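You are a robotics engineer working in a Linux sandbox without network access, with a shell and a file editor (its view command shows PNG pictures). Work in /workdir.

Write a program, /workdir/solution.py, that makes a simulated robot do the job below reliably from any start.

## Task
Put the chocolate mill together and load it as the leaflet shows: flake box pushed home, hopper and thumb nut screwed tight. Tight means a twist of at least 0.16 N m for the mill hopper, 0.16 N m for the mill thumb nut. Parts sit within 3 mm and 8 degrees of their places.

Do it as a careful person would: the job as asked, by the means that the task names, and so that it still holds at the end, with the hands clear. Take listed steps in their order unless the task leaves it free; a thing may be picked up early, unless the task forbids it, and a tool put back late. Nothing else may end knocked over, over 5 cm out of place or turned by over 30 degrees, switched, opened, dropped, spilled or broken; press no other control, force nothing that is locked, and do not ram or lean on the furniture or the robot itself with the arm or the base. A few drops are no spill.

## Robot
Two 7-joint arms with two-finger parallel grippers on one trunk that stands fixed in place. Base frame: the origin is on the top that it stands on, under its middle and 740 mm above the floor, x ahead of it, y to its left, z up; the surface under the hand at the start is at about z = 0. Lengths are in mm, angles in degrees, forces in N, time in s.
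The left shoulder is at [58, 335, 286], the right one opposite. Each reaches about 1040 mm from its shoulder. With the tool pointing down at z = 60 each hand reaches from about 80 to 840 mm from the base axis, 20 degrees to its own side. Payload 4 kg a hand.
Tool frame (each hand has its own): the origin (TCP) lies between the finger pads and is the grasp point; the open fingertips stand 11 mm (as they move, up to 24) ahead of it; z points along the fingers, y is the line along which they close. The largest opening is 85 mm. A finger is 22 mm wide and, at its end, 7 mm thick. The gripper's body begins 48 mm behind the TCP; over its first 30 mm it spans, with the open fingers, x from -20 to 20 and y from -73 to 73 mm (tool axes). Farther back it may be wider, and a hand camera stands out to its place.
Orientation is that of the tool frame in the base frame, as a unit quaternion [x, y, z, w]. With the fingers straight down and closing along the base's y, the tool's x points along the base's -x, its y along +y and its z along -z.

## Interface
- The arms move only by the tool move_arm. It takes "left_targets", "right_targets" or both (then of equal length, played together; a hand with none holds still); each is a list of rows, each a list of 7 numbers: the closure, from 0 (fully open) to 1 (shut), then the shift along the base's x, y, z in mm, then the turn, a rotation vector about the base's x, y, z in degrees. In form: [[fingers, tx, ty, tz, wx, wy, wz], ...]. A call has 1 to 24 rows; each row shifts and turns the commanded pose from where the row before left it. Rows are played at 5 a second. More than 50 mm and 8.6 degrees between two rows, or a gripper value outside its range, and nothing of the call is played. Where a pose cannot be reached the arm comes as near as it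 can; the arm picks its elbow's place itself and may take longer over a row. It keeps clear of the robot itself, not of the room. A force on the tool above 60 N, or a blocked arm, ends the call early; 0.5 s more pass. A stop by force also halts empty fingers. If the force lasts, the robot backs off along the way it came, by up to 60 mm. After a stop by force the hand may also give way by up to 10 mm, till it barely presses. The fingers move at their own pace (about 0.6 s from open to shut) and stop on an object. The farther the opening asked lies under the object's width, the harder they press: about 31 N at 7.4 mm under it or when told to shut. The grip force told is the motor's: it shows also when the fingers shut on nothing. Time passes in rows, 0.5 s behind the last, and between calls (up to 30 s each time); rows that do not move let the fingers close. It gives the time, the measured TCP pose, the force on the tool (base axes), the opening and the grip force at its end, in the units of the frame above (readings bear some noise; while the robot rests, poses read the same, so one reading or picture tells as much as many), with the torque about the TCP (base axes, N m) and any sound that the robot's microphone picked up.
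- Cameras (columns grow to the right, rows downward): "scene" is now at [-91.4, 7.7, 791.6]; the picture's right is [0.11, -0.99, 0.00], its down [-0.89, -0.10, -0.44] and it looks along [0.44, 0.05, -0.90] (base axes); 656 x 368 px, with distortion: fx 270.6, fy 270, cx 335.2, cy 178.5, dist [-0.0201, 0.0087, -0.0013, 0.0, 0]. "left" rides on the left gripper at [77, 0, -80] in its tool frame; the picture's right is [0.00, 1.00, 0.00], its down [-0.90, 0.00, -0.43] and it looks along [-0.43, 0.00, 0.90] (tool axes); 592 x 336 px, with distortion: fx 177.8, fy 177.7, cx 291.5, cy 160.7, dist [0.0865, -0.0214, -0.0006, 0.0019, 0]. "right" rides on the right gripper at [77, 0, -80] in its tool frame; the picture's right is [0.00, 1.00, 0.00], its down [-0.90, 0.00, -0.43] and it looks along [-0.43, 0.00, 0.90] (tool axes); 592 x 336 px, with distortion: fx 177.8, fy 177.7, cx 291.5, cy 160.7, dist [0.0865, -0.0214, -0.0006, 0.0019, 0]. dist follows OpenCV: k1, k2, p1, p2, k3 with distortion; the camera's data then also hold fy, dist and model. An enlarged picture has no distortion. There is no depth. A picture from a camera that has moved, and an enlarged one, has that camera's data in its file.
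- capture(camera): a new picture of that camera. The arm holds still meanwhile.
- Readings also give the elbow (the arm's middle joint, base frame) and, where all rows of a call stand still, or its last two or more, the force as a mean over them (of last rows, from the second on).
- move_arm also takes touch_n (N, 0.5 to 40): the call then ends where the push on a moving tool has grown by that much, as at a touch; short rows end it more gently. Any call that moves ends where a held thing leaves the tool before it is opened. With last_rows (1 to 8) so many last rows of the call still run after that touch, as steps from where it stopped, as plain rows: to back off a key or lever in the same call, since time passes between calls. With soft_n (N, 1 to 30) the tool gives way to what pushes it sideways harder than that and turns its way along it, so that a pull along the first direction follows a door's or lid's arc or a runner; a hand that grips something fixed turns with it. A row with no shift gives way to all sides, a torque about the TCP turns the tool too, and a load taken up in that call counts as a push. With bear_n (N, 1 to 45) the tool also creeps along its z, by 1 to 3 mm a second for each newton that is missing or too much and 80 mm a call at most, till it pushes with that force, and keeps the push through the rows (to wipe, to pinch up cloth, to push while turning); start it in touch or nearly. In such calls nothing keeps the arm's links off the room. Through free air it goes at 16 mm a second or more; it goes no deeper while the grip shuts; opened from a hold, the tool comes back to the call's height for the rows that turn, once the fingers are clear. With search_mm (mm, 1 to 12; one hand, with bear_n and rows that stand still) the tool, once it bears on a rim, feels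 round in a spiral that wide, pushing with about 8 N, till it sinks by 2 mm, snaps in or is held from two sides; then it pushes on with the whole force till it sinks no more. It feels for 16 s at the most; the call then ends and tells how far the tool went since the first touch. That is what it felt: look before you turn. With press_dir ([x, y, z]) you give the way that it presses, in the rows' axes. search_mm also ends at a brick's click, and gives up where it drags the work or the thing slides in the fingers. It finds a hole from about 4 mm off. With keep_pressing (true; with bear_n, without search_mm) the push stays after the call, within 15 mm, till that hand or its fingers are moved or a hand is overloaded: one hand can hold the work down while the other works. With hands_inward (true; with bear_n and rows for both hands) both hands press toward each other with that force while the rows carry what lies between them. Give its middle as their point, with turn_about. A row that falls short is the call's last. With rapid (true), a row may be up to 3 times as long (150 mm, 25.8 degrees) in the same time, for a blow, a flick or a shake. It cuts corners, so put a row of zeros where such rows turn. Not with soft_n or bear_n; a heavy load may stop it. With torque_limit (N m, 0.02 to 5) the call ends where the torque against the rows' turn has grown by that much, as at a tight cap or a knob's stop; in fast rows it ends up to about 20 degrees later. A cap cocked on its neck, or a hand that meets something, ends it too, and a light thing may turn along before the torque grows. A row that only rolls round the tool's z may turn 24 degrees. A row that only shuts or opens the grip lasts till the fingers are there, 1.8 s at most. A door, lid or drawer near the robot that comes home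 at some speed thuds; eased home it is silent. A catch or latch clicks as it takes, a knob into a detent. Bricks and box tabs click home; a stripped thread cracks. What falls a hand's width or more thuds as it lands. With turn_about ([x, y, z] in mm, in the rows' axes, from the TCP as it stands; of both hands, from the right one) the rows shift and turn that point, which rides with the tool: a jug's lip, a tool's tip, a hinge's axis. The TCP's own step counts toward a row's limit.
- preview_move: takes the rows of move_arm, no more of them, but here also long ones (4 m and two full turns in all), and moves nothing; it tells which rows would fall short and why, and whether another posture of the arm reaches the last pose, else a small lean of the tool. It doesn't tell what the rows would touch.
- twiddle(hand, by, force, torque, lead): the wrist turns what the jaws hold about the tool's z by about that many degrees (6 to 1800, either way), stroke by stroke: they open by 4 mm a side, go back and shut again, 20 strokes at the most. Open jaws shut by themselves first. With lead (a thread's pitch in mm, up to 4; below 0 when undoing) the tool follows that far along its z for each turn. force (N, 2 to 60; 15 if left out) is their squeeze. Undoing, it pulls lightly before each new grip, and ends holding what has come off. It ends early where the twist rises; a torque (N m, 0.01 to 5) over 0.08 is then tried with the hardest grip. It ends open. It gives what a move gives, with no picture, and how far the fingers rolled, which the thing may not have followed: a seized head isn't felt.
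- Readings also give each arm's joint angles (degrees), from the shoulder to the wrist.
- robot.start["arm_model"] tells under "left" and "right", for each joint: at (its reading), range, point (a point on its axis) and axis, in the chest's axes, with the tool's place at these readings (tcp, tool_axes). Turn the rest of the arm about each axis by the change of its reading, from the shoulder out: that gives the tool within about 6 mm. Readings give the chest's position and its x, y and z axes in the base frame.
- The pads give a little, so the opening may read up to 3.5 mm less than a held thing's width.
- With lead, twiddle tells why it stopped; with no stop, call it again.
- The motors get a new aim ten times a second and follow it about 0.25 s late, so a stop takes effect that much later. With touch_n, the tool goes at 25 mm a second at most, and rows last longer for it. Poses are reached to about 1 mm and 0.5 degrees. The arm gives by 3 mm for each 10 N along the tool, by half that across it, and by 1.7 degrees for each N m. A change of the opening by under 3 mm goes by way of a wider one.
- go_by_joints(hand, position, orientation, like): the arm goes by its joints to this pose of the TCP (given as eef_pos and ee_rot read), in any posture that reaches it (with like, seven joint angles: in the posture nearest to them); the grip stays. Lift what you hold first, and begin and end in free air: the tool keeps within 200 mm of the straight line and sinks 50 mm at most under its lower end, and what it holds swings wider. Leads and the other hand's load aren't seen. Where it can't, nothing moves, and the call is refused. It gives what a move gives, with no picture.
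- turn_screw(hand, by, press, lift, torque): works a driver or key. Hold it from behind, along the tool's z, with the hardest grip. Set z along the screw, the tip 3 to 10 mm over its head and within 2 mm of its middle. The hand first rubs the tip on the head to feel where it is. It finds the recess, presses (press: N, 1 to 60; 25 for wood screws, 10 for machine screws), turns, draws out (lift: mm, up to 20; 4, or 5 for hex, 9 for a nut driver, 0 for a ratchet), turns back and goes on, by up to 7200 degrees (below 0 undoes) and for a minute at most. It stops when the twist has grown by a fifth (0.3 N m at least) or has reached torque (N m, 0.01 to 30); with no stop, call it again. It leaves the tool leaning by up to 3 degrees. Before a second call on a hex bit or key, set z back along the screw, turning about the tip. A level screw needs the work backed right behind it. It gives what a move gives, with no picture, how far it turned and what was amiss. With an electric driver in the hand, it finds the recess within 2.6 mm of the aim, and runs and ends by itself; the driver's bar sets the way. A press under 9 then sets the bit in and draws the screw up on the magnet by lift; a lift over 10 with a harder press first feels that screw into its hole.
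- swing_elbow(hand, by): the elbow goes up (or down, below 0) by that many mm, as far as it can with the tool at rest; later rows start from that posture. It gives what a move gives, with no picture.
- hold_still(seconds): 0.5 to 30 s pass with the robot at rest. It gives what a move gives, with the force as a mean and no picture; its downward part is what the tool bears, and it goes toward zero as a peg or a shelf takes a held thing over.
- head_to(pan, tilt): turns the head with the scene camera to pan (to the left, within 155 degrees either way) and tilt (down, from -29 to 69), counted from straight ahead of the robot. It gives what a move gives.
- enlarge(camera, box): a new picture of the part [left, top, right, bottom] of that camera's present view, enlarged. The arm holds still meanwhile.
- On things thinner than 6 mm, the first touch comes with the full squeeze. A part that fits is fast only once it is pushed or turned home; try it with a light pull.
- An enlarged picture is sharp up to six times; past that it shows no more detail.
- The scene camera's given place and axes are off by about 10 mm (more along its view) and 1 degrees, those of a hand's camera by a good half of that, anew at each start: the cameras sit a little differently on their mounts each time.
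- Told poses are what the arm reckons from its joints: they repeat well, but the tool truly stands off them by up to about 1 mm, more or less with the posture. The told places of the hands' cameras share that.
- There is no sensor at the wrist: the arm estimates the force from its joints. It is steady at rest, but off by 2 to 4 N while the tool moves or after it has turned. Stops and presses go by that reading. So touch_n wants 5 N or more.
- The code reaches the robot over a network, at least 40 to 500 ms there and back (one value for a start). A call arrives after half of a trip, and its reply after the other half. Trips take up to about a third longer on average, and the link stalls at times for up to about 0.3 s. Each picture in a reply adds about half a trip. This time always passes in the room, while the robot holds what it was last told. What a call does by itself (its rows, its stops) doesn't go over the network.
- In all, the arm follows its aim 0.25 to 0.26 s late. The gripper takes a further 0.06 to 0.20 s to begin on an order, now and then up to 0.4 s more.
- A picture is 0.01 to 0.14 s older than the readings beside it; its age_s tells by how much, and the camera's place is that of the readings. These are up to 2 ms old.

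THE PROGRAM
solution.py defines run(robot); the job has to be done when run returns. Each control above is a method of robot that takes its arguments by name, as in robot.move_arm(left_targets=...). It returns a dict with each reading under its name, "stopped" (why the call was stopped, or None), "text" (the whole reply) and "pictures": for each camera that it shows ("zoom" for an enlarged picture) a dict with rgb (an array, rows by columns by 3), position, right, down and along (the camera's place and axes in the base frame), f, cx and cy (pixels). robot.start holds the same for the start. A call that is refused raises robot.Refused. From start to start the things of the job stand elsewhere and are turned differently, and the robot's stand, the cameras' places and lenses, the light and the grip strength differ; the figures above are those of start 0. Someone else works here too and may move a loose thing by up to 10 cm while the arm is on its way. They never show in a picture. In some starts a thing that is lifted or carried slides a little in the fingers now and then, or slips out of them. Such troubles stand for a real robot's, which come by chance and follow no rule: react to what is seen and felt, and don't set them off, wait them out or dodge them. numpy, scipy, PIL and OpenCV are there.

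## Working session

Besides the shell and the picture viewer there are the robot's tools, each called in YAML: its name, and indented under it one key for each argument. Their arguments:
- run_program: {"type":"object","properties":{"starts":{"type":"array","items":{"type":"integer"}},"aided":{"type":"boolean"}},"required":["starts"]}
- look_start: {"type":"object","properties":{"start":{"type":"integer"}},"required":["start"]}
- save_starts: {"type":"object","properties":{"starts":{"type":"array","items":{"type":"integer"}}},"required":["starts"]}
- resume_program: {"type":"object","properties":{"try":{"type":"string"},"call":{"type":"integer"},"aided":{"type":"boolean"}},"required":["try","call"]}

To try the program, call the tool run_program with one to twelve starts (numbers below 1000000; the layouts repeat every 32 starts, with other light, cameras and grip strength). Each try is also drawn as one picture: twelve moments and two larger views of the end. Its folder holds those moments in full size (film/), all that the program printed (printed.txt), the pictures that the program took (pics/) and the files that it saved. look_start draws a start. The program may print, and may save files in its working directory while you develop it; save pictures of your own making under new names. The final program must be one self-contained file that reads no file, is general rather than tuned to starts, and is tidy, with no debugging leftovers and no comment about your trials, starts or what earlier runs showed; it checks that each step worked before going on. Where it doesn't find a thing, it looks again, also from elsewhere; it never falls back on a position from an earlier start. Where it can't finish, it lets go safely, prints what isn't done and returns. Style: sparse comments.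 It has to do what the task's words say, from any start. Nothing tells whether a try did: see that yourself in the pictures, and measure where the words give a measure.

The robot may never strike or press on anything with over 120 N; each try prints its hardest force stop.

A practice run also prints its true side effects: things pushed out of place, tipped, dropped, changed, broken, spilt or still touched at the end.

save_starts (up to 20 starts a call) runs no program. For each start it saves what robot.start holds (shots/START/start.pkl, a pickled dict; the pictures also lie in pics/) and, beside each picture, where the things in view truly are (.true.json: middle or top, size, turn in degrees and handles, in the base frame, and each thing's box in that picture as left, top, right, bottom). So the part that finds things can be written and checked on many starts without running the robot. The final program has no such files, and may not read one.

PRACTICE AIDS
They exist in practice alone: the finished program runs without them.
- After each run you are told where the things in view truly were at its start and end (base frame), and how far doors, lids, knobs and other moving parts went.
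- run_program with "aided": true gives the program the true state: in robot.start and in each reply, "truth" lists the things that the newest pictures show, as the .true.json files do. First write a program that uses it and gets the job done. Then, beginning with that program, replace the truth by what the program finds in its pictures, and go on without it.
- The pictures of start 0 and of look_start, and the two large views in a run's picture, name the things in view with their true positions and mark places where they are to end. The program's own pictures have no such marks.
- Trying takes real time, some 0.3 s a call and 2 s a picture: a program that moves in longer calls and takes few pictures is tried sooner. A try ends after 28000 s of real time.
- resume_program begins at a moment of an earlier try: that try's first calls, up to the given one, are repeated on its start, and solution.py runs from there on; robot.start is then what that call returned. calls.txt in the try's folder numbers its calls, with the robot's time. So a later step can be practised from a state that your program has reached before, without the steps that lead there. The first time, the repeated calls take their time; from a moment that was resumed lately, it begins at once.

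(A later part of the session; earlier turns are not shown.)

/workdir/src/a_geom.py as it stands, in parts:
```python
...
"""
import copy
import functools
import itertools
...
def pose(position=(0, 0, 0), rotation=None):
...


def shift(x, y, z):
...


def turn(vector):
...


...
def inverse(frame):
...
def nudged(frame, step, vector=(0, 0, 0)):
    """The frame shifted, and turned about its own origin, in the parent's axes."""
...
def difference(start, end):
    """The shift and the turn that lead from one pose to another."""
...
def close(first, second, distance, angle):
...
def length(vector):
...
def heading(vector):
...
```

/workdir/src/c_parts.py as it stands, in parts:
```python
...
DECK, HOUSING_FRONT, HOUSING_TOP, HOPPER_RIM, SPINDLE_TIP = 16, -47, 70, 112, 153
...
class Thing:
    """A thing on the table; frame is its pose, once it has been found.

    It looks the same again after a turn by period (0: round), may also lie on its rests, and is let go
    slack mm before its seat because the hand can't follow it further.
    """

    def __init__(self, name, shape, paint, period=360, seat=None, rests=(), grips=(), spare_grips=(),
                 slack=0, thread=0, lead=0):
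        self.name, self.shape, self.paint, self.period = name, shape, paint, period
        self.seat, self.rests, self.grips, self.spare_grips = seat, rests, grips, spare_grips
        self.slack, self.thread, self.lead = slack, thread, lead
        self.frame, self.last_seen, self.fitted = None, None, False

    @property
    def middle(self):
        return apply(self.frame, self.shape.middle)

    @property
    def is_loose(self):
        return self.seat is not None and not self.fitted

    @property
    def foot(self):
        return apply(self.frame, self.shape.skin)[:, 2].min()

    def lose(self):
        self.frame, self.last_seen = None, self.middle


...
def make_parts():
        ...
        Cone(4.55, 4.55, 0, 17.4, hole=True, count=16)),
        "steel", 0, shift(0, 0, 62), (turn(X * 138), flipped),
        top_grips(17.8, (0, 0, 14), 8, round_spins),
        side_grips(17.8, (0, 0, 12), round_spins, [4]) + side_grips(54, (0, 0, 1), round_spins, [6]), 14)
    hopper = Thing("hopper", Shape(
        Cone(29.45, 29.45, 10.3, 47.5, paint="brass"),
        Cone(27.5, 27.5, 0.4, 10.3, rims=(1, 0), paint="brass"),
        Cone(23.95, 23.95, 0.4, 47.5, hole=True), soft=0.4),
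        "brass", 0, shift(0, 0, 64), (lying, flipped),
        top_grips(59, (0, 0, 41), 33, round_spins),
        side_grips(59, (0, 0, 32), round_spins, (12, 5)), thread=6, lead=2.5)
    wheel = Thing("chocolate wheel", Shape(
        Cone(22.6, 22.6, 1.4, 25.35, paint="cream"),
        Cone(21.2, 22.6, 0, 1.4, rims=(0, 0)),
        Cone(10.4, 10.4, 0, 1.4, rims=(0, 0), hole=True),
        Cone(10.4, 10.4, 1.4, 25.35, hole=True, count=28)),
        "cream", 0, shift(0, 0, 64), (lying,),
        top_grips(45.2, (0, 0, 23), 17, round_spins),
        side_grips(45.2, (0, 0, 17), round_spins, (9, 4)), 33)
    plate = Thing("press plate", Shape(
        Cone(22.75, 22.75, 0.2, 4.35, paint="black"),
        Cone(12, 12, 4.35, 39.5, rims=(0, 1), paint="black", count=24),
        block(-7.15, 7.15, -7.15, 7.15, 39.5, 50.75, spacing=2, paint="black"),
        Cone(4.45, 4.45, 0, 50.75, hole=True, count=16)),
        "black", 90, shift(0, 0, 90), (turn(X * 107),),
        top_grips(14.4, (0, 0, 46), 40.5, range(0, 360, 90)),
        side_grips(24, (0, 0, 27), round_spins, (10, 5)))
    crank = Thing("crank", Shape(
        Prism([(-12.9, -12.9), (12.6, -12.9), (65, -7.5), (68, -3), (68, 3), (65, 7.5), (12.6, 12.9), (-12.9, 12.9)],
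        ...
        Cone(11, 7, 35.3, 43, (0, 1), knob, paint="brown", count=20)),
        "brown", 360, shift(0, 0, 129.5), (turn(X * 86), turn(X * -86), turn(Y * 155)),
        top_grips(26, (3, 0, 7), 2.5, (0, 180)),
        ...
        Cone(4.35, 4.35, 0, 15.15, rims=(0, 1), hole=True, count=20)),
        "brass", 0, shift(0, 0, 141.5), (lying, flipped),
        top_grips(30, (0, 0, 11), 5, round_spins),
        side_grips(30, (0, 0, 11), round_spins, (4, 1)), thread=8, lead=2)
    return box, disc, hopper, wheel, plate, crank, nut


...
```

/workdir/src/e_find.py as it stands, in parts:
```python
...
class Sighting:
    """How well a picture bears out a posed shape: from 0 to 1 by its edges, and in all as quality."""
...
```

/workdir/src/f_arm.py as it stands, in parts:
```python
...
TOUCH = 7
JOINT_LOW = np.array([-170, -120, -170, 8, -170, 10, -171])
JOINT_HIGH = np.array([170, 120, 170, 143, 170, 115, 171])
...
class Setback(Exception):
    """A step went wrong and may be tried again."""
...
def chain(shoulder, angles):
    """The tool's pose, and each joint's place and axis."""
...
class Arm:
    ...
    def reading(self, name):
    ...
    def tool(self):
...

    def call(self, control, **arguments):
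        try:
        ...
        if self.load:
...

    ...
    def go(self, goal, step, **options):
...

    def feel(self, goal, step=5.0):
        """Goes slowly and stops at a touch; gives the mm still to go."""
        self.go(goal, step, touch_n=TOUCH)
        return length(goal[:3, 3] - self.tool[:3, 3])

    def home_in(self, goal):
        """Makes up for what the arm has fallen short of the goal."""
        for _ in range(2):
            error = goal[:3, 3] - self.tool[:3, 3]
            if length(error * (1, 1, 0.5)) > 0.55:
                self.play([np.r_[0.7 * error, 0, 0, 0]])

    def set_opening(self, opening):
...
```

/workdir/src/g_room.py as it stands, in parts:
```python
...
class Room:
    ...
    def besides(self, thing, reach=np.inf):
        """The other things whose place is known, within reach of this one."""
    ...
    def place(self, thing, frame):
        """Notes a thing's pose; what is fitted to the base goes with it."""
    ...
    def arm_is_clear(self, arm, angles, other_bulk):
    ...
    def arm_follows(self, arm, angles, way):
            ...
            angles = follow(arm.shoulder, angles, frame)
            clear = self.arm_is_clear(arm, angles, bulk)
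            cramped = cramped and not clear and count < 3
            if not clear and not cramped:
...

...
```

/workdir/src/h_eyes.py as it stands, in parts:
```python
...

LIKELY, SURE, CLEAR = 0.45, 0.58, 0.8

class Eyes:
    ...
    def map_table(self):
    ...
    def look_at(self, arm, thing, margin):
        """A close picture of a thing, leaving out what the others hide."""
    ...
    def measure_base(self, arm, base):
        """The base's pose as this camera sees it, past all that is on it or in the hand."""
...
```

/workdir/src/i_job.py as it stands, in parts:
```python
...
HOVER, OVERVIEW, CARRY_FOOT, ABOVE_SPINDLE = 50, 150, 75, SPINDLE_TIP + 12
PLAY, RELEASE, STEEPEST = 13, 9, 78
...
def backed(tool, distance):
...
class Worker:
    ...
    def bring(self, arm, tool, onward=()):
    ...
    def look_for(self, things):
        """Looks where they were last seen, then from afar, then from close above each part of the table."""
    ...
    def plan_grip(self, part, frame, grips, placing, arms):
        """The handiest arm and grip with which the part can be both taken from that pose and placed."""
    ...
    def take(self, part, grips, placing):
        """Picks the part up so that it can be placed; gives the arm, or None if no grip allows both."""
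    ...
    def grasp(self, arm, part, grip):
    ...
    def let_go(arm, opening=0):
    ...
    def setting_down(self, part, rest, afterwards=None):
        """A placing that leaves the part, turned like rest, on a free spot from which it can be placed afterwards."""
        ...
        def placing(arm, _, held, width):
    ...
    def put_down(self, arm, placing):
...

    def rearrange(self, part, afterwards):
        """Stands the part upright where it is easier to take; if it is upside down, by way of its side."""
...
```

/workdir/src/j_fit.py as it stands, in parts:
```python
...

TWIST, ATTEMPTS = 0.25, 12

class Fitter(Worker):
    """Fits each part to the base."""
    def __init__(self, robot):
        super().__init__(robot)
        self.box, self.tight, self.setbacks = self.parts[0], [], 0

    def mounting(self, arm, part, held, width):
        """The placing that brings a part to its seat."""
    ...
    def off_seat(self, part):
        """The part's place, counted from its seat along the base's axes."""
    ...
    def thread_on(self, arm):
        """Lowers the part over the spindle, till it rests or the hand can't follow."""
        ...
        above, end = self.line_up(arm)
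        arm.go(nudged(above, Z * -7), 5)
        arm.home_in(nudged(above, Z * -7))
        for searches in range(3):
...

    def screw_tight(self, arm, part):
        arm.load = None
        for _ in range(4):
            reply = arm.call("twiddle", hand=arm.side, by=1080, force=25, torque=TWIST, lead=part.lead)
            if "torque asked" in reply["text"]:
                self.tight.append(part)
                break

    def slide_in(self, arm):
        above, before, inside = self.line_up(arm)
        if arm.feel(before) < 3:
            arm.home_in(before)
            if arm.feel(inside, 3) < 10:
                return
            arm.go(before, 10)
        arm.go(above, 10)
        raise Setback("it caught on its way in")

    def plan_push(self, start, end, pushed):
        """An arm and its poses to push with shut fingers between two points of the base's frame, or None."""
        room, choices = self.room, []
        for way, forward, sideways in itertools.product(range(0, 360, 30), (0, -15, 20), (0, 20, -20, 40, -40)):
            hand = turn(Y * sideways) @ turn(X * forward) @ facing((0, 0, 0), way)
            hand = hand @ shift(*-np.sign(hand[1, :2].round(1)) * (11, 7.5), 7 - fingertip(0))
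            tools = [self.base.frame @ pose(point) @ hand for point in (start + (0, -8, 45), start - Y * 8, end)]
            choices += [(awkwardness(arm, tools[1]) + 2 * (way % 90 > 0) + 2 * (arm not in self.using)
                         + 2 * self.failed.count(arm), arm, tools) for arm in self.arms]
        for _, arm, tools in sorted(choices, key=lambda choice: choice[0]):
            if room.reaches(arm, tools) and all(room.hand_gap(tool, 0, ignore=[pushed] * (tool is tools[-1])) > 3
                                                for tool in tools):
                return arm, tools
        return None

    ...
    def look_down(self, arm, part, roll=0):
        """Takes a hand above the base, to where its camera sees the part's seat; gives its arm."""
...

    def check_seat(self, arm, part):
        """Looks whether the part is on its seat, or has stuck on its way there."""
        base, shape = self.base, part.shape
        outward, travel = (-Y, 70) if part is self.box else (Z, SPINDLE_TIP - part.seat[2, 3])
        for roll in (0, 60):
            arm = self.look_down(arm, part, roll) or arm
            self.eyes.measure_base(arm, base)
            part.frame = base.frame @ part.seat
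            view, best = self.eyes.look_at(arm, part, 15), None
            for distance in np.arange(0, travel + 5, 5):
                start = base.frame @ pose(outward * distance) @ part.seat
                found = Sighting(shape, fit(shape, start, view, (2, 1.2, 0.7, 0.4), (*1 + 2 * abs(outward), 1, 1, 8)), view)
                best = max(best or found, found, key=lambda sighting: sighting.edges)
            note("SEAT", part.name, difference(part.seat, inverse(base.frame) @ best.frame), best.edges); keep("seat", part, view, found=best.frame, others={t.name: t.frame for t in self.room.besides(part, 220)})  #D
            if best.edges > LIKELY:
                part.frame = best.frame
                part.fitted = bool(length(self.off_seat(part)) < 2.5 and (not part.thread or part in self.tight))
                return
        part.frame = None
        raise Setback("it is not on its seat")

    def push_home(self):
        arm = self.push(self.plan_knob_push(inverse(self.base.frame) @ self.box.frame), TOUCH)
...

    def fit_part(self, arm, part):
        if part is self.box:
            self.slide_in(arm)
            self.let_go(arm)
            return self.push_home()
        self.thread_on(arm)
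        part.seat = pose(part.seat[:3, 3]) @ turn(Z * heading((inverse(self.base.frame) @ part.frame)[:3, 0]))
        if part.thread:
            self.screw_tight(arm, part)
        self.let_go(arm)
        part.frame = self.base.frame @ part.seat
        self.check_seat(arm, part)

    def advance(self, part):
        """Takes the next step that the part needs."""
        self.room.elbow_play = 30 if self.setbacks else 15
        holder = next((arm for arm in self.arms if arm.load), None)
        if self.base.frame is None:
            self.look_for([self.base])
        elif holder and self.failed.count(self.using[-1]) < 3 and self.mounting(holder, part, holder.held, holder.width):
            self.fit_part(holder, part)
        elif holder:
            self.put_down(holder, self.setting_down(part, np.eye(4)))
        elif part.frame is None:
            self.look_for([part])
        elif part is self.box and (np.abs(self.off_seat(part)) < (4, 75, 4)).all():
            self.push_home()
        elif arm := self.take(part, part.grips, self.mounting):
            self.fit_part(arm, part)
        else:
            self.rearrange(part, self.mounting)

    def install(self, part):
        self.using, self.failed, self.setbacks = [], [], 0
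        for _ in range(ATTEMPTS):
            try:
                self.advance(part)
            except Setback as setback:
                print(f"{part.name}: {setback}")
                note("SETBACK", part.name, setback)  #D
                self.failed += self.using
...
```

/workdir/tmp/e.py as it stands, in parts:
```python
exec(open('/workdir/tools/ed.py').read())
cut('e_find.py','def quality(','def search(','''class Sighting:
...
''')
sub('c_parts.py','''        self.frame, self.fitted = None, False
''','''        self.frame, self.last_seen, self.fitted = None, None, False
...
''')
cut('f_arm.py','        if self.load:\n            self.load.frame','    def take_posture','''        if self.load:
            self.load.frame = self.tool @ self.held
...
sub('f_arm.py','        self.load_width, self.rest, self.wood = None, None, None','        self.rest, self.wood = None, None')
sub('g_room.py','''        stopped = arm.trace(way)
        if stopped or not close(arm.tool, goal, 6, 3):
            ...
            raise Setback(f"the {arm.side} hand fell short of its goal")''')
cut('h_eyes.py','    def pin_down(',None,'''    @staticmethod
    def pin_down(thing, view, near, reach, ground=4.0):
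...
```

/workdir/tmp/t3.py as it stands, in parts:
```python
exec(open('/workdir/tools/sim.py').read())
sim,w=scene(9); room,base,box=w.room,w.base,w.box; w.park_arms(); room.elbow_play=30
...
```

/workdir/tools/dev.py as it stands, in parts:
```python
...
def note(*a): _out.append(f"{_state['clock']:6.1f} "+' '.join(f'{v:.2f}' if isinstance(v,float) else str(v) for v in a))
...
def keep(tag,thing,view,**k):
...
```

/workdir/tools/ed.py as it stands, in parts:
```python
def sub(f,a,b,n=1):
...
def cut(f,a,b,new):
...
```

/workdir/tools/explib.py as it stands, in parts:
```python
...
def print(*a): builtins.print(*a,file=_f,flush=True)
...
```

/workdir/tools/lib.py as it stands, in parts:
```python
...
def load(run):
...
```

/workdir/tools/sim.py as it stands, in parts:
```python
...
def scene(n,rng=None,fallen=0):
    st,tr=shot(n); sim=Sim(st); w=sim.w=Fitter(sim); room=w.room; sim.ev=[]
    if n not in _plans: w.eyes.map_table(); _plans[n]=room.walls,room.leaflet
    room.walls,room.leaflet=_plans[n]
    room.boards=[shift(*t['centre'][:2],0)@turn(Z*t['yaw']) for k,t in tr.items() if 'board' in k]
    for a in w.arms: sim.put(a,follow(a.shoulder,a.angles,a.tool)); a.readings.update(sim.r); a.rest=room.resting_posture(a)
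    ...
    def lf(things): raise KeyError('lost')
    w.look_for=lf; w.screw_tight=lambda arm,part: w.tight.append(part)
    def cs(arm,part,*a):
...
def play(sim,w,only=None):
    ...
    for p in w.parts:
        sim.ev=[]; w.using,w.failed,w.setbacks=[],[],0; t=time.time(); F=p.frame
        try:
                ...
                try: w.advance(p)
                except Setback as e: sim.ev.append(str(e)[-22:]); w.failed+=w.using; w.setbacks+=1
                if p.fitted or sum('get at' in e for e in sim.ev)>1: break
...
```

```bash
cd /workdir && python3 - <<'EOF'
exec(open('/workdir/tools/ed.py').read())
cut('f_arm.py','    def feel(','    def home_in(','''    def feel(self, goal, step=5.0):
        """Goes slowly and stops at a touch, if a second try bears it out; gives the mm still to go."""
        left = np.inf
        for _ in range(5):
            self.go(goal, step, touch_n=TOUCH)
            before, left = left, length(goal[:3, 3] - self.tool[:3, 3])
            if left < 2.5 or left > before - 2:
                break
        return left

''')
sub('f_arm.py','-170, 8, -170','-170, 15, -170')
sub('g_room.py','''            clear = self.arm_is_clear(arm, angles, bulk)
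''','''            clear = self.arm_is_clear(arm, angles, bulk) and close(chain(arm.shoulder, angles)[0], frame, 4, 2)
''')
sub('c_parts.py','shift(0, 0, 141.5)','shift(0, 0, 143.3)')
sub('c_parts.py','thread=8, lead=2)','thread=8, lead=1.25)')
sub('c_parts.py','shift(0, 0, 129.5)','shift(0, 0, 131)')
sub('c_parts.py','shift(0, 0, 90)','shift(0, 0, 90.4)')
sub('c_parts.py','''"brass", 0, shift(0, 0, 64)''','''"brass", 0, shift(0, 0, 64.5)''')
sub('c_parts.py','thread=6, lead=2.5','thread=5.5, lead=2.5')
sub('j_fit.py','TWIST, ATTEMPTS = 0.25, 12','''# Twists in N m: where running a thread down ends, what counts as tight, and what tightening aims for.
SNUG, TIGHT, FIRM = 0.22, 0.28, 0.45
ATTEMPTS = 16''')
cut('j_fit.py','    def screw_tight(','    def slide_in(','''    def screw_tight(self, arm, part):
        """Runs the part in the fingers down its thread, nips it up and lets go."""
        start, opening, arm.load = arm.tool, arm.width + RELEASE, None
        for _ in range(int(part.thread / part.lead / 2) + 2):
            reply = arm.call("twiddle", hand=arm.side, by=900, force=25, torque=SNUG, lead=part.lead)
            if "torque asked" in reply["text"]:
                break
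        arm.opening = opening
        arm.go(pose(arm.tool[:3, 3], start[:3, :3]), 5)
        arm.set_opening(0)
        twists = [arm.twist]
        while len(twists) < 25 and twists[-1] - twists[0] < FIRM:
            arm.play([np.r_[0, 0, 0, Z * -1.5], np.zeros(6)])
            twists.append(arm.twist)
        arm.set_opening(opening)
        note("TWIST", part.name, np.array(twists) - arm.twist)  #D
        if max(twists) - max(twists[0], arm.twist) > TIGHT:
            self.tight.append(part)
        arm.go(backed(arm.tool, HOVER), 15)

    def screw_again(self, part):
        """Takes hold of a part that is already on its thread."""
        arm, grip = self.plan_grip(part, part.frame, part.grips, self.mounting, self.arms)
        if not arm:
            raise Setback("no hand can get at it")
        self.using = [arm, grip]
        self.bring(arm, backed(part.frame @ grip.frame, HOVER), [part.frame @ grip.frame])
        self.grasp(arm, part, grip)
        self.screw_tight(arm, part)
        self.check_seat(arm, part)

''')
sub('f_arm.py','    def call(','''    @property
    def twist(self):
        return float(self.reading("moment")[2])

    def call(''')
cut('j_fit.py','    def check_seat(','    def push_home(','''    def check_seat(self, arm, part):
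        """Looks whether the part is on its seat, or has stuck on its way there."""
        base, shape = self.base, part.shape
        outward, travel = (-Y, 70) if part is self.box else (Z, SPINDLE_TIP - part.seat[2, 3])
        starts = [pose(outward * distance) @ part.seat @ turn(Y * droop) for distance in np.arange(0, travel + 4, 4)
                  for droop in ((0, 3, 6, 9) if part is self.crank else (0,))]
        give = (*1 + 2 * abs(outward), *[3 if part is self.crank else 1] * 2, 8)
        for roll in (0, 60):
            arm = self.look_down(arm, part, roll) or arm
            self.eyes.measure_base(arm, base)
            part.frame = base.frame @ part.seat
            view = self.eyes.look_at(arm, part, 15)
            best = max((Sighting(shape, fit(shape, base.frame @ start, view, (2, 1.2, 0.7, 0.4), give), view)
                        for start in starts), key=lambda sighting: sighting.edges)
            note("SEAT", part.name, difference(part.seat, inverse(base.frame) @ best.frame), best.edges); keep("seat", part, view, found=best.frame, others={t.name: t.frame for t in self.room.besides(part, 220)})  #D
            part.frame = best.frame if best.edges > SEATED else None
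            if part.frame is not None:
                part.fitted = bool(length(self.off_seat(part)) < 2.5 and (not part.thread or part in self.tight))
                return
        raise Setback("it is not on its seat")

''')
sub('h_eyes.py','LIKELY, SURE, CLEAR = 0.45, 0.58, 0.8','LIKELY, SEATED, SURE, CLEAR = 0.45, 0.52, 0.58, 0.8')
cut('j_fit.py','    def fit_part(',None,'''    def fit_part(self, arm, part):
        if part is self.box:
            self.slide_in(arm)
            self.let_go(arm)
            return self.push_home()
        self.thread_on(arm)
        if part.thread:
            self.screw_tight(arm, part)
        else:
            self.let_go(arm)
        part.frame = self.base.frame @ part.seat
        self.check_seat(arm, part)

    def find_again(self, part):
        """What has got lost over the base may have fallen into its place."""
        if part.last_seen is not None and length((part.last_seen - self.base.middle)[:2]) < 90:
            with contextlib.suppress(Setback):
                return self.check_seat(min(self.arms, key=lambda arm: arm.tool[2, 3]), part)
        self.look_for([part])

    def advance(self, part):
        """Takes the next step that the part needs."""
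        holder = next((arm for arm in self.arms if arm.load), None)
        if self.base.frame is None:
            self.look_for([self.base])
        elif holder and self.failed.count(self.using[-1]) < 3 and self.mounting(holder, part, holder.held, holder.width):
            self.fit_part(holder, part)
        elif holder:
            self.put_away(holder)
        elif part.frame is None:
            self.find_again(part)
        elif part is self.box and (np.abs(self.off_seat(part)) < (4, 75, 4)).all():
            self.push_home()
        elif part.thread and (np.abs(self.off_seat(part)) < (2.5, 2.5, part.thread - 1)).all():
            self.screw_again(part)
        elif arm := self.take(part, part.grips, self.mounting):
            self.fit_part(arm, part)
        else:
            self.rearrange(part, self.mounting)

    def attempt(self, name, step, *arguments):
        """Runs a step, and tells whether it went without a setback."""
        try:
            step(*arguments)
            return True
        except Setback as setback:
            print(f"{name}: {setback}")
            note("SETBACK", name, setback)  #D
            self.failed += self.using
            self.room.elbow_play = 30
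            return False

    def install(self, part):
        self.using, self.failed, self.room.elbow_play = [], [], 15
        for _ in range(ATTEMPTS):
            if not part.fitted:
                self.attempt(part.name, self.advance, part)
        return part.fitted

    def assemble(self):
        if not any(self.attempt("getting ready", self.get_ready) for _ in range(3)):
            return
        self.attempt("survey", self.look_for, self.parts)
        self.attempt("base", self.make_room)
        for part in self.parts:
            if not self.install(part):
                return

    def stand_back(self):
        for arm in self.arms:
            if arm.load:
                self.attempt(arm.load.name, self.put_away, arm)
        self.attempt("standing back", self.park_arms)


def run(robot):
    fitter = Fitter(robot)
    fitter.assemble()
    fitter.stand_back()
    missing = [part.name for part in fitter.parts if not part.fitted]
    print("Not fitted: " + ", ".join(missing) if missing else "The mill is assembled and loaded.")
''')
sub('j_fit.py','self.box, self.tight, self.setbacks = self.parts[0], [], 0','self.box, self.crank, self.tight = self.parts[0], self.parts[-2], []')
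sub('j_fit.py','''        arm.go(nudged(above, Z * -7), 5)
''','''        part.seat = pose(part.seat[:3, 3]) @ turn(Z * heading((inverse(self.base.frame) @ end @ arm.held)[:3, 0]))
        arm.go(nudged(above, Z * -7), 5)
''')
sub('a_geom.py','import copy\n','import contextlib\nimport copy\n')
sub('i_job.py','''        eyes.map_table()
        self.look_for(self.parts)
''','''        eyes.map_table()
''')
sub('i_job.py','    def rearrange(','''    def put_away(self, arm):
        """Puts down what the hand holds, on whichever side it can."""
        part = arm.load
        placings = [self.setting_down(part, rest) for rest in (np.eye(4), *part.rests, pose(rotation=part.frame[:3, :3]))]
        self.put_down(arm, lambda *hold: next(filter(None, (placing(*hold) for placing in placings)), None))

    def rearrange(''')
sub('/workdir/tools/sim.py','w.using,w.failed,w.setbacks=[],[],0;','w.using,w.failed,w.room.elbow_play=[],[],15;')
sub('/workdir/tools/sim.py','w.setbacks+=1','w.room.elbow_play=30')
sub('/workdir/tools/sim.py','w.tight.append(part)','w.let_go(arm)')
EOF
python3 tools/build.py tools/dev.py; python3 -c "import solution"
```

```text
(no output)
```

run_program:
  starts: [0,1,2,5,7,10]
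  aided: true

```text
start 0: the program ran to its end; ended at 666 s after 290 calls; force stops 0; side effects: none; picture: runs/013_start0/film.png
truly, at the start (base frame, mm): chocolate mill base middle [234.0, -21.0, 77.0], turned 42.0 degrees; mill flake box middle [342.0, 184.0, 23.0], turned -88.0 degrees; grating disc middle [394.0, 427.0, 9.0], turned 24.0 degrees; white chocolate wheel middle [250.0, -412.0, 13.0], turned -40.0 degrees; mill press plate middle [559.0, -331.0, 26.0], turned -71.0 degrees; mill crank middle [233.0, -270.0, 26.0], turned -33.0 degrees; mill hopper middle [100.0, 217.0, 24.0], turned 73.0 degrees; mill thumb nut middle [394.0, -423.0, 8.0], turned -73.0 degrees; chocolate mill leaflet middle [616.0, -34.0, 133.0], turned -94.0 degrees; marble crank board middle [368.0, -264.0, 4.0], turned -90.0 degrees; marble disc board middle [269.0, 306.0, 4.0], turned -93.0 degrees
truly, at the end (base frame, mm): chocolate mill base middle [234.0, -21.0, 77.0], turned 42.0 degrees; mill flake box middle [228.0, -15.0, 34.0], turned 43.0 degrees; grating disc middle [218.0, -5.0, 71.0], turned -40.0 degrees; mill press plate middle [218.0, -5.0, 116.0], turned 42.0 degrees; mill crank middle [241.0, 16.0, 151.0], turned 41.0 degrees; mill hopper middle [219.0, -4.0, 88.0], turned -48.0 degrees; mill thumb nut middle [219.0, -4.0, 151.0], turned -11.0 degrees
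grating disc: it slipped out of the fingers
chocolate wheel: it slipped out of the fingers
The mill is assembled and loaded.
real 1111 cpu 40 began 23:41:41

start 1: the program ran to its end; ended at 954 s after 524 calls; force stops 0; side effects: none; picture: runs/013_start1/film.png
truly, at the start (base frame, mm): chocolate mill base middle [224.0, -40.0, 77.0], turned -54.0 degrees; mill flake box middle [328.0, 267.0, 26.0], turned 113.0 degrees; grating disc middle [436.0, 389.0, 9.0], turned -151.0 degrees; white chocolate wheel middle [199.0, -335.0, 21.0], turned 10.0 degrees; mill press plate middle [268.0, -453.0, 26.0], turned -86.0 degrees; mill crank middle [471.0, -254.0, 22.0], turned 174.0 degrees; mill hopper middle [180.0, 121.0, 24.0], turned 100.0 degrees; mill thumb nut middle [319.0, 145.0, 8.0], turned 107.0 degrees; chocolate mill leaflet middle [522.0, 33.0, 133.0], turned -90.0 degrees; marble disc board middle [277.0, 312.0, 4.0], turned -77.0 degrees; marble crank board middle [268.0, -264.0, 4.0], turned -90.0 degrees
truly, at the end (base frame, mm): chocolate mill base middle [224.0, -40.0, 77.0], turned -54.0 degrees; mill flake box middle [231.0, -36.0, 34.0], turned -54.0 degrees; grating disc middle [242.0, -27.0, 71.0], turned 134.0 degrees; white chocolate wheel middle [242.0, -29.0, 77.0], turned 71.0 degrees; mill press plate middle [242.0, -28.0, 116.0], turned -55.0 degrees; mill crank middle [260.0, -54.0, 149.0], turned -55.0 degrees; mill hopper middle [242.0, -27.0, 88.0], turned 91.0 degrees; mill thumb nut middle [319.0, 145.0, 8.0], turned 107.0 degrees
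Not fitted: crank, thumb nut
real 1444 cpu 100 began 23:41:42

start 2: the program ran to its end; ended at 676 s after 279 calls; force stops 0; side effects: none; picture: runs/013_start2/film.png
truly, at the start (base frame, mm): chocolate mill base middle [279.0, 129.0, 77.0], turned -35.0 degrees; mill flake box middle [366.0, 312.0, 26.0], turned 66.0 degrees; grating disc middle [520.0, 322.0, 17.0], turned -55.0 degrees; white chocolate wheel middle [321.0, -51.0, 13.0], turned 17.0 degrees; mill press plate middle [49.0, -175.0, 34.0], turned -128.0 degrees; mill crank middle [229.0, -16.0, 13.0], turned -36.0 degrees; mill hopper middle [533.0, 443.0, 29.0], turned 71.0 degrees; mill thumb nut middle [143.0, 174.0, 8.0], turned -116.0 degrees; chocolate mill leaflet middle [549.0, -37.0, 133.0], turned -134.0 degrees; marble disc board middle [453.0, 352.0, 4.0], turned -119.0 degrees; marble crank board middle [145.0, -144.0, 4.0], turned -142.0 degrees
truly, at the end (base frame, mm): chocolate mill base middle [279.0, 129.0, 77.0], turned -36.0 degrees; mill flake box middle [284.0, 137.0, 34.0], turned -36.0 degrees; grating disc middle [293.0, 147.0, 71.0], turned -97.0 degrees; white chocolate wheel middle [293.0, 148.0, 77.0], turned 32.0 degrees; mill press plate middle [292.0, 148.0, 116.0], turned -35.0 degrees; mill crank middle [316.0, 131.0, 151.0], turned -36.0 degrees; mill hopper middle [292.0, 148.0, 88.0], turned 4.0 degrees; mill thumb nut middle [292.0, 148.0, 151.0], turned -135.0 degrees
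crank: it lies otherwise than it seemed
The mill is assembled and loaded.
real 1072 cpu 47 began 23:42:03

start 5: the program ran to its end; ended at 738 s after 270 calls; force stops 0; side effects: none; picture: runs/013_start5/film.png
truly, at the start (base frame, mm): chocolate mill base middle [243.0, -23.0, 77.0], turned -122.0 degrees; mill flake box middle [440.0, 136.0, 26.0], turned -20.0 degrees; grating disc middle [350.0, 397.0, 9.0], turned 72.0 degrees; white chocolate wheel middle [312.0, -298.0, 21.0], turned 135.0 degrees; mill press plate middle [227.0, -448.0, 26.0], turned 130.0 degrees; mill crank middle [456.0, -50.0, 22.0], turned 119.0 degrees; mill hopper middle [469.0, 305.0, 31.0], turned 152.0 degrees; mill thumb nut middle [358.0, -218.0, 16.0], turned 57.0 degrees; chocolate mill leaflet middle [627.0, -74.0, 133.0], turned -90.0 degrees; marble disc board middle [377.0, 219.0, 4.0], turned -87.0 degrees; marble crank board middle [380.0, -295.0, 4.0], turned -88.0 degrees
truly, at the end (base frame, mm): chocolate mill base middle [243.0, -24.0, 77.0], turned -122.0 degrees; mill flake box middle [250.0, -29.0, 34.0], turned -122.0 degrees; grating disc middle [262.0, -36.0, 71.0], turned 5.0 degrees; white chocolate wheel middle [262.0, -35.0, 77.0], turned -156.0 degrees; mill press plate middle [263.0, -35.0, 116.0], turned -123.0 degrees; mill crank middle [246.0, -60.0, 151.0], turned -124.0 degrees; mill hopper middle [262.0, -36.0, 88.0], turned 72.0 degrees; mill thumb nut middle [262.0, -36.0, 151.0], turned 128.0 degrees
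chocolate wheel: it slipped out of the fingers
The mill is assembled and loaded.
real 1119 cpu 41 began 23:42:04

start 7: the program ran to its end; ended at 767 s after 374 calls; force stops 0; side effects: mill crank is still touched; picture: runs/013_start7/film.png
truly, at the start (base frame, mm): chocolate mill base middle [227.0, -196.0, 77.0], turned -162.0 degrees; mill flake box middle [187.0, -35.0, 18.0], turned -84.0 degrees; grating disc middle [15.0, 136.0, 9.0], turned -179.0 degrees; white chocolate wheel middle [371.0, -463.0, 17.0], turned -75.0 degrees; mill crank middle [274.0, -533.0, 27.0], turned 169.0 degrees; mill hopper middle [288.0, 273.0, 30.0], turned -173.0 degrees; chocolate mill leaflet middle [471.0, -202.0, 133.0], turned -90.0 degrees; marble crank board middle [249.0, -421.0, 4.0], turned -90.0 degrees
truly, at the end (base frame, mm): chocolate mill base middle [227.0, -196.0, 77.0], turned -162.0 degrees; mill flake box middle [229.0, -204.0, 34.0], turned -162.0 degrees; grating disc middle [234.0, -217.0, 71.0], turned -50.0 degrees; white chocolate wheel middle [234.0, -218.0, 77.0], turned 98.0 degrees; mill press plate middle [234.0, -217.0, 116.0], turned -162.0 degrees; mill crank middle [410.0, 300.0, 701.0], turned -6.0 degrees; mill hopper middle [234.0, -217.0, 88.0], turned -155.0 degrees; mill thumb nut middle [138.0, -415.0, 12.0], turned 157.0 degrees
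flake box: it caught on its way in
flake box: the right arm finds no clear way
grating disc: it slipped out of the fingers
crank: it caught on its way down
crank: it caught on its way down
crank: it caught on its way down
crank: there is no room to put it down
crank: there is no room to put it down
crank: there is no room to put it down
crank: there is no room to put it down
crank: there is no room to put it down
crank: there is no room to put it down
crank: there is no room to put it down
crank: there is no room to put it down
crank: there is no room to put it down
crank: there is no room to put it down
crank: there is no room to put it down
crank: there is no room to put it down
Not fitted: crank, thumb nut
real 1211 cpu 86 began 23:41:44

start 10: the program ran to its end; ended at 250 s after 169 calls; force stops 0; side effects: mill hopper is still touched; picture: runs/013_start10/film.png
truly, at the start (base frame, mm): chocolate mill base middle [203.0, 157.0, 77.0], turned -102.0 degrees; mill flake box middle [239.0, 299.0, 18.0], turned 84.0 degrees; grating disc middle [270.0, 596.0, 17.0], turned -1.0 degrees; white chocolate wheel middle [142.0, 28.0, 13.0], turned 85.0 degrees; mill press plate middle [146.0, -171.0, 34.0], turned -54.0 degrees; mill crank middle [426.0, -60.0, 22.0], turned 168.0 degrees; mill hopper middle [207.0, 467.0, 32.0], turned 104.0 degrees; mill thumb nut middle [332.0, -105.0, 16.0], turned -11.0 degrees; chocolate mill leaflet middle [490.0, 198.0, 133.0], turned -88.0 degrees; marble crank board middle [230.0, -103.0, 4.0], turned -117.0 degrees; marble disc board middle [230.0, 505.0, 4.0], turned -102.0 degrees
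truly, at the end (base frame, mm): chocolate mill base middle [332.0, 509.0, 641.0], turned -31.0 degrees; mill flake box middle [346.0, 523.0, 602.0], turned -31.0 degrees; grating disc middle [344.0, 528.0, 642.0], turned -18.0 degrees; white chocolate wheel middle [142.0, 28.0, 13.0], turned 85.0 degrees; mill press plate middle [146.0, -171.0, 34.0], turned -54.0 degrees; mill crank middle [426.0, -60.0, 22.0], turned 168.0 degrees; mill hopper middle [339.0, 525.0, 663.0], turned 51.0 degrees; mill thumb nut middle [332.0, -105.0, 16.0], turned -11.0 degrees
hopper: the left arm finds no clear way
hopper: the base is no longer where it was
~~~~~~^^
  File "solution.py", line 1875, in assemble
    if not self.install(part):
           ~~~~~~~~~~~~^^^^^^
  File "solution.py", line 1866, in install
    self.attempt(part.name, self.advance, part)
    ~~~~~~~~~~~~^^^^^^^^^^^^^^^^^^^^^^^^^^^^^^^
  File "solution.py", line 1853, in attempt
    step(*arguments)
    ~~~~^^^^^^^^^^^^
  File "solution.py", line 1834, in advance
    self.look_for([self.base])
    ~~~~~~~~~~~~~^^^^^^^^^^^^^
  File "solution.py", line 1452, in look_for
    if not any(found_at(spot) for spot in self.eyes.places_to_search()):
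                                          ^^^^^^^^^^^^^^^^^^^^^^^^^^
AttributeError: 'Eyes' object has no attribute 'places_to_search'

real 417 cpu 46 began 23:41:42
```

```bash
cd /workdir && ls && ls src tools runs && wc -l src/*.py
```

```text
pics
runs
shots
solution.py
src
start0
tmp
tools
runs:
001_start0
003_start0
004_start0
005_start8
006_start0
006_start2
006_start7
006_start9
007_start1
007_start10
007_start11
007_start13
007_start14
007_start3
007_start39
007_start4
008_start12
008_start8
009_start8
010_start12
010_start3
010_start8
010_start9
011_start9
012_start3
013_start0
013_start1
013_start10
013_start2
013_start5
013_start7

src:
a_geom.py
b_shapes.py
c_parts.py
d_view.py
e_find.py
f_arm.py
g_room.py
h_eyes.py
i_job.py
j_fit.py

tools:
build.py
dev.py
dims.py
dims2.py
ed.py
explib.py
forces.py
lib.py
mont.py
show.sh
sim.py
tab.py
win.sh
   85 src/a_geom.py
  127 src/b_shapes.py
  183 src/c_parts.py
  192 src/d_view.py
  208 src/e_find.py
  171 src/f_arm.py
  172 src/g_room.py
  198 src/h_eyes.py
  280 src/i_job.py
  274 src/j_fit.py
 1890 total
```

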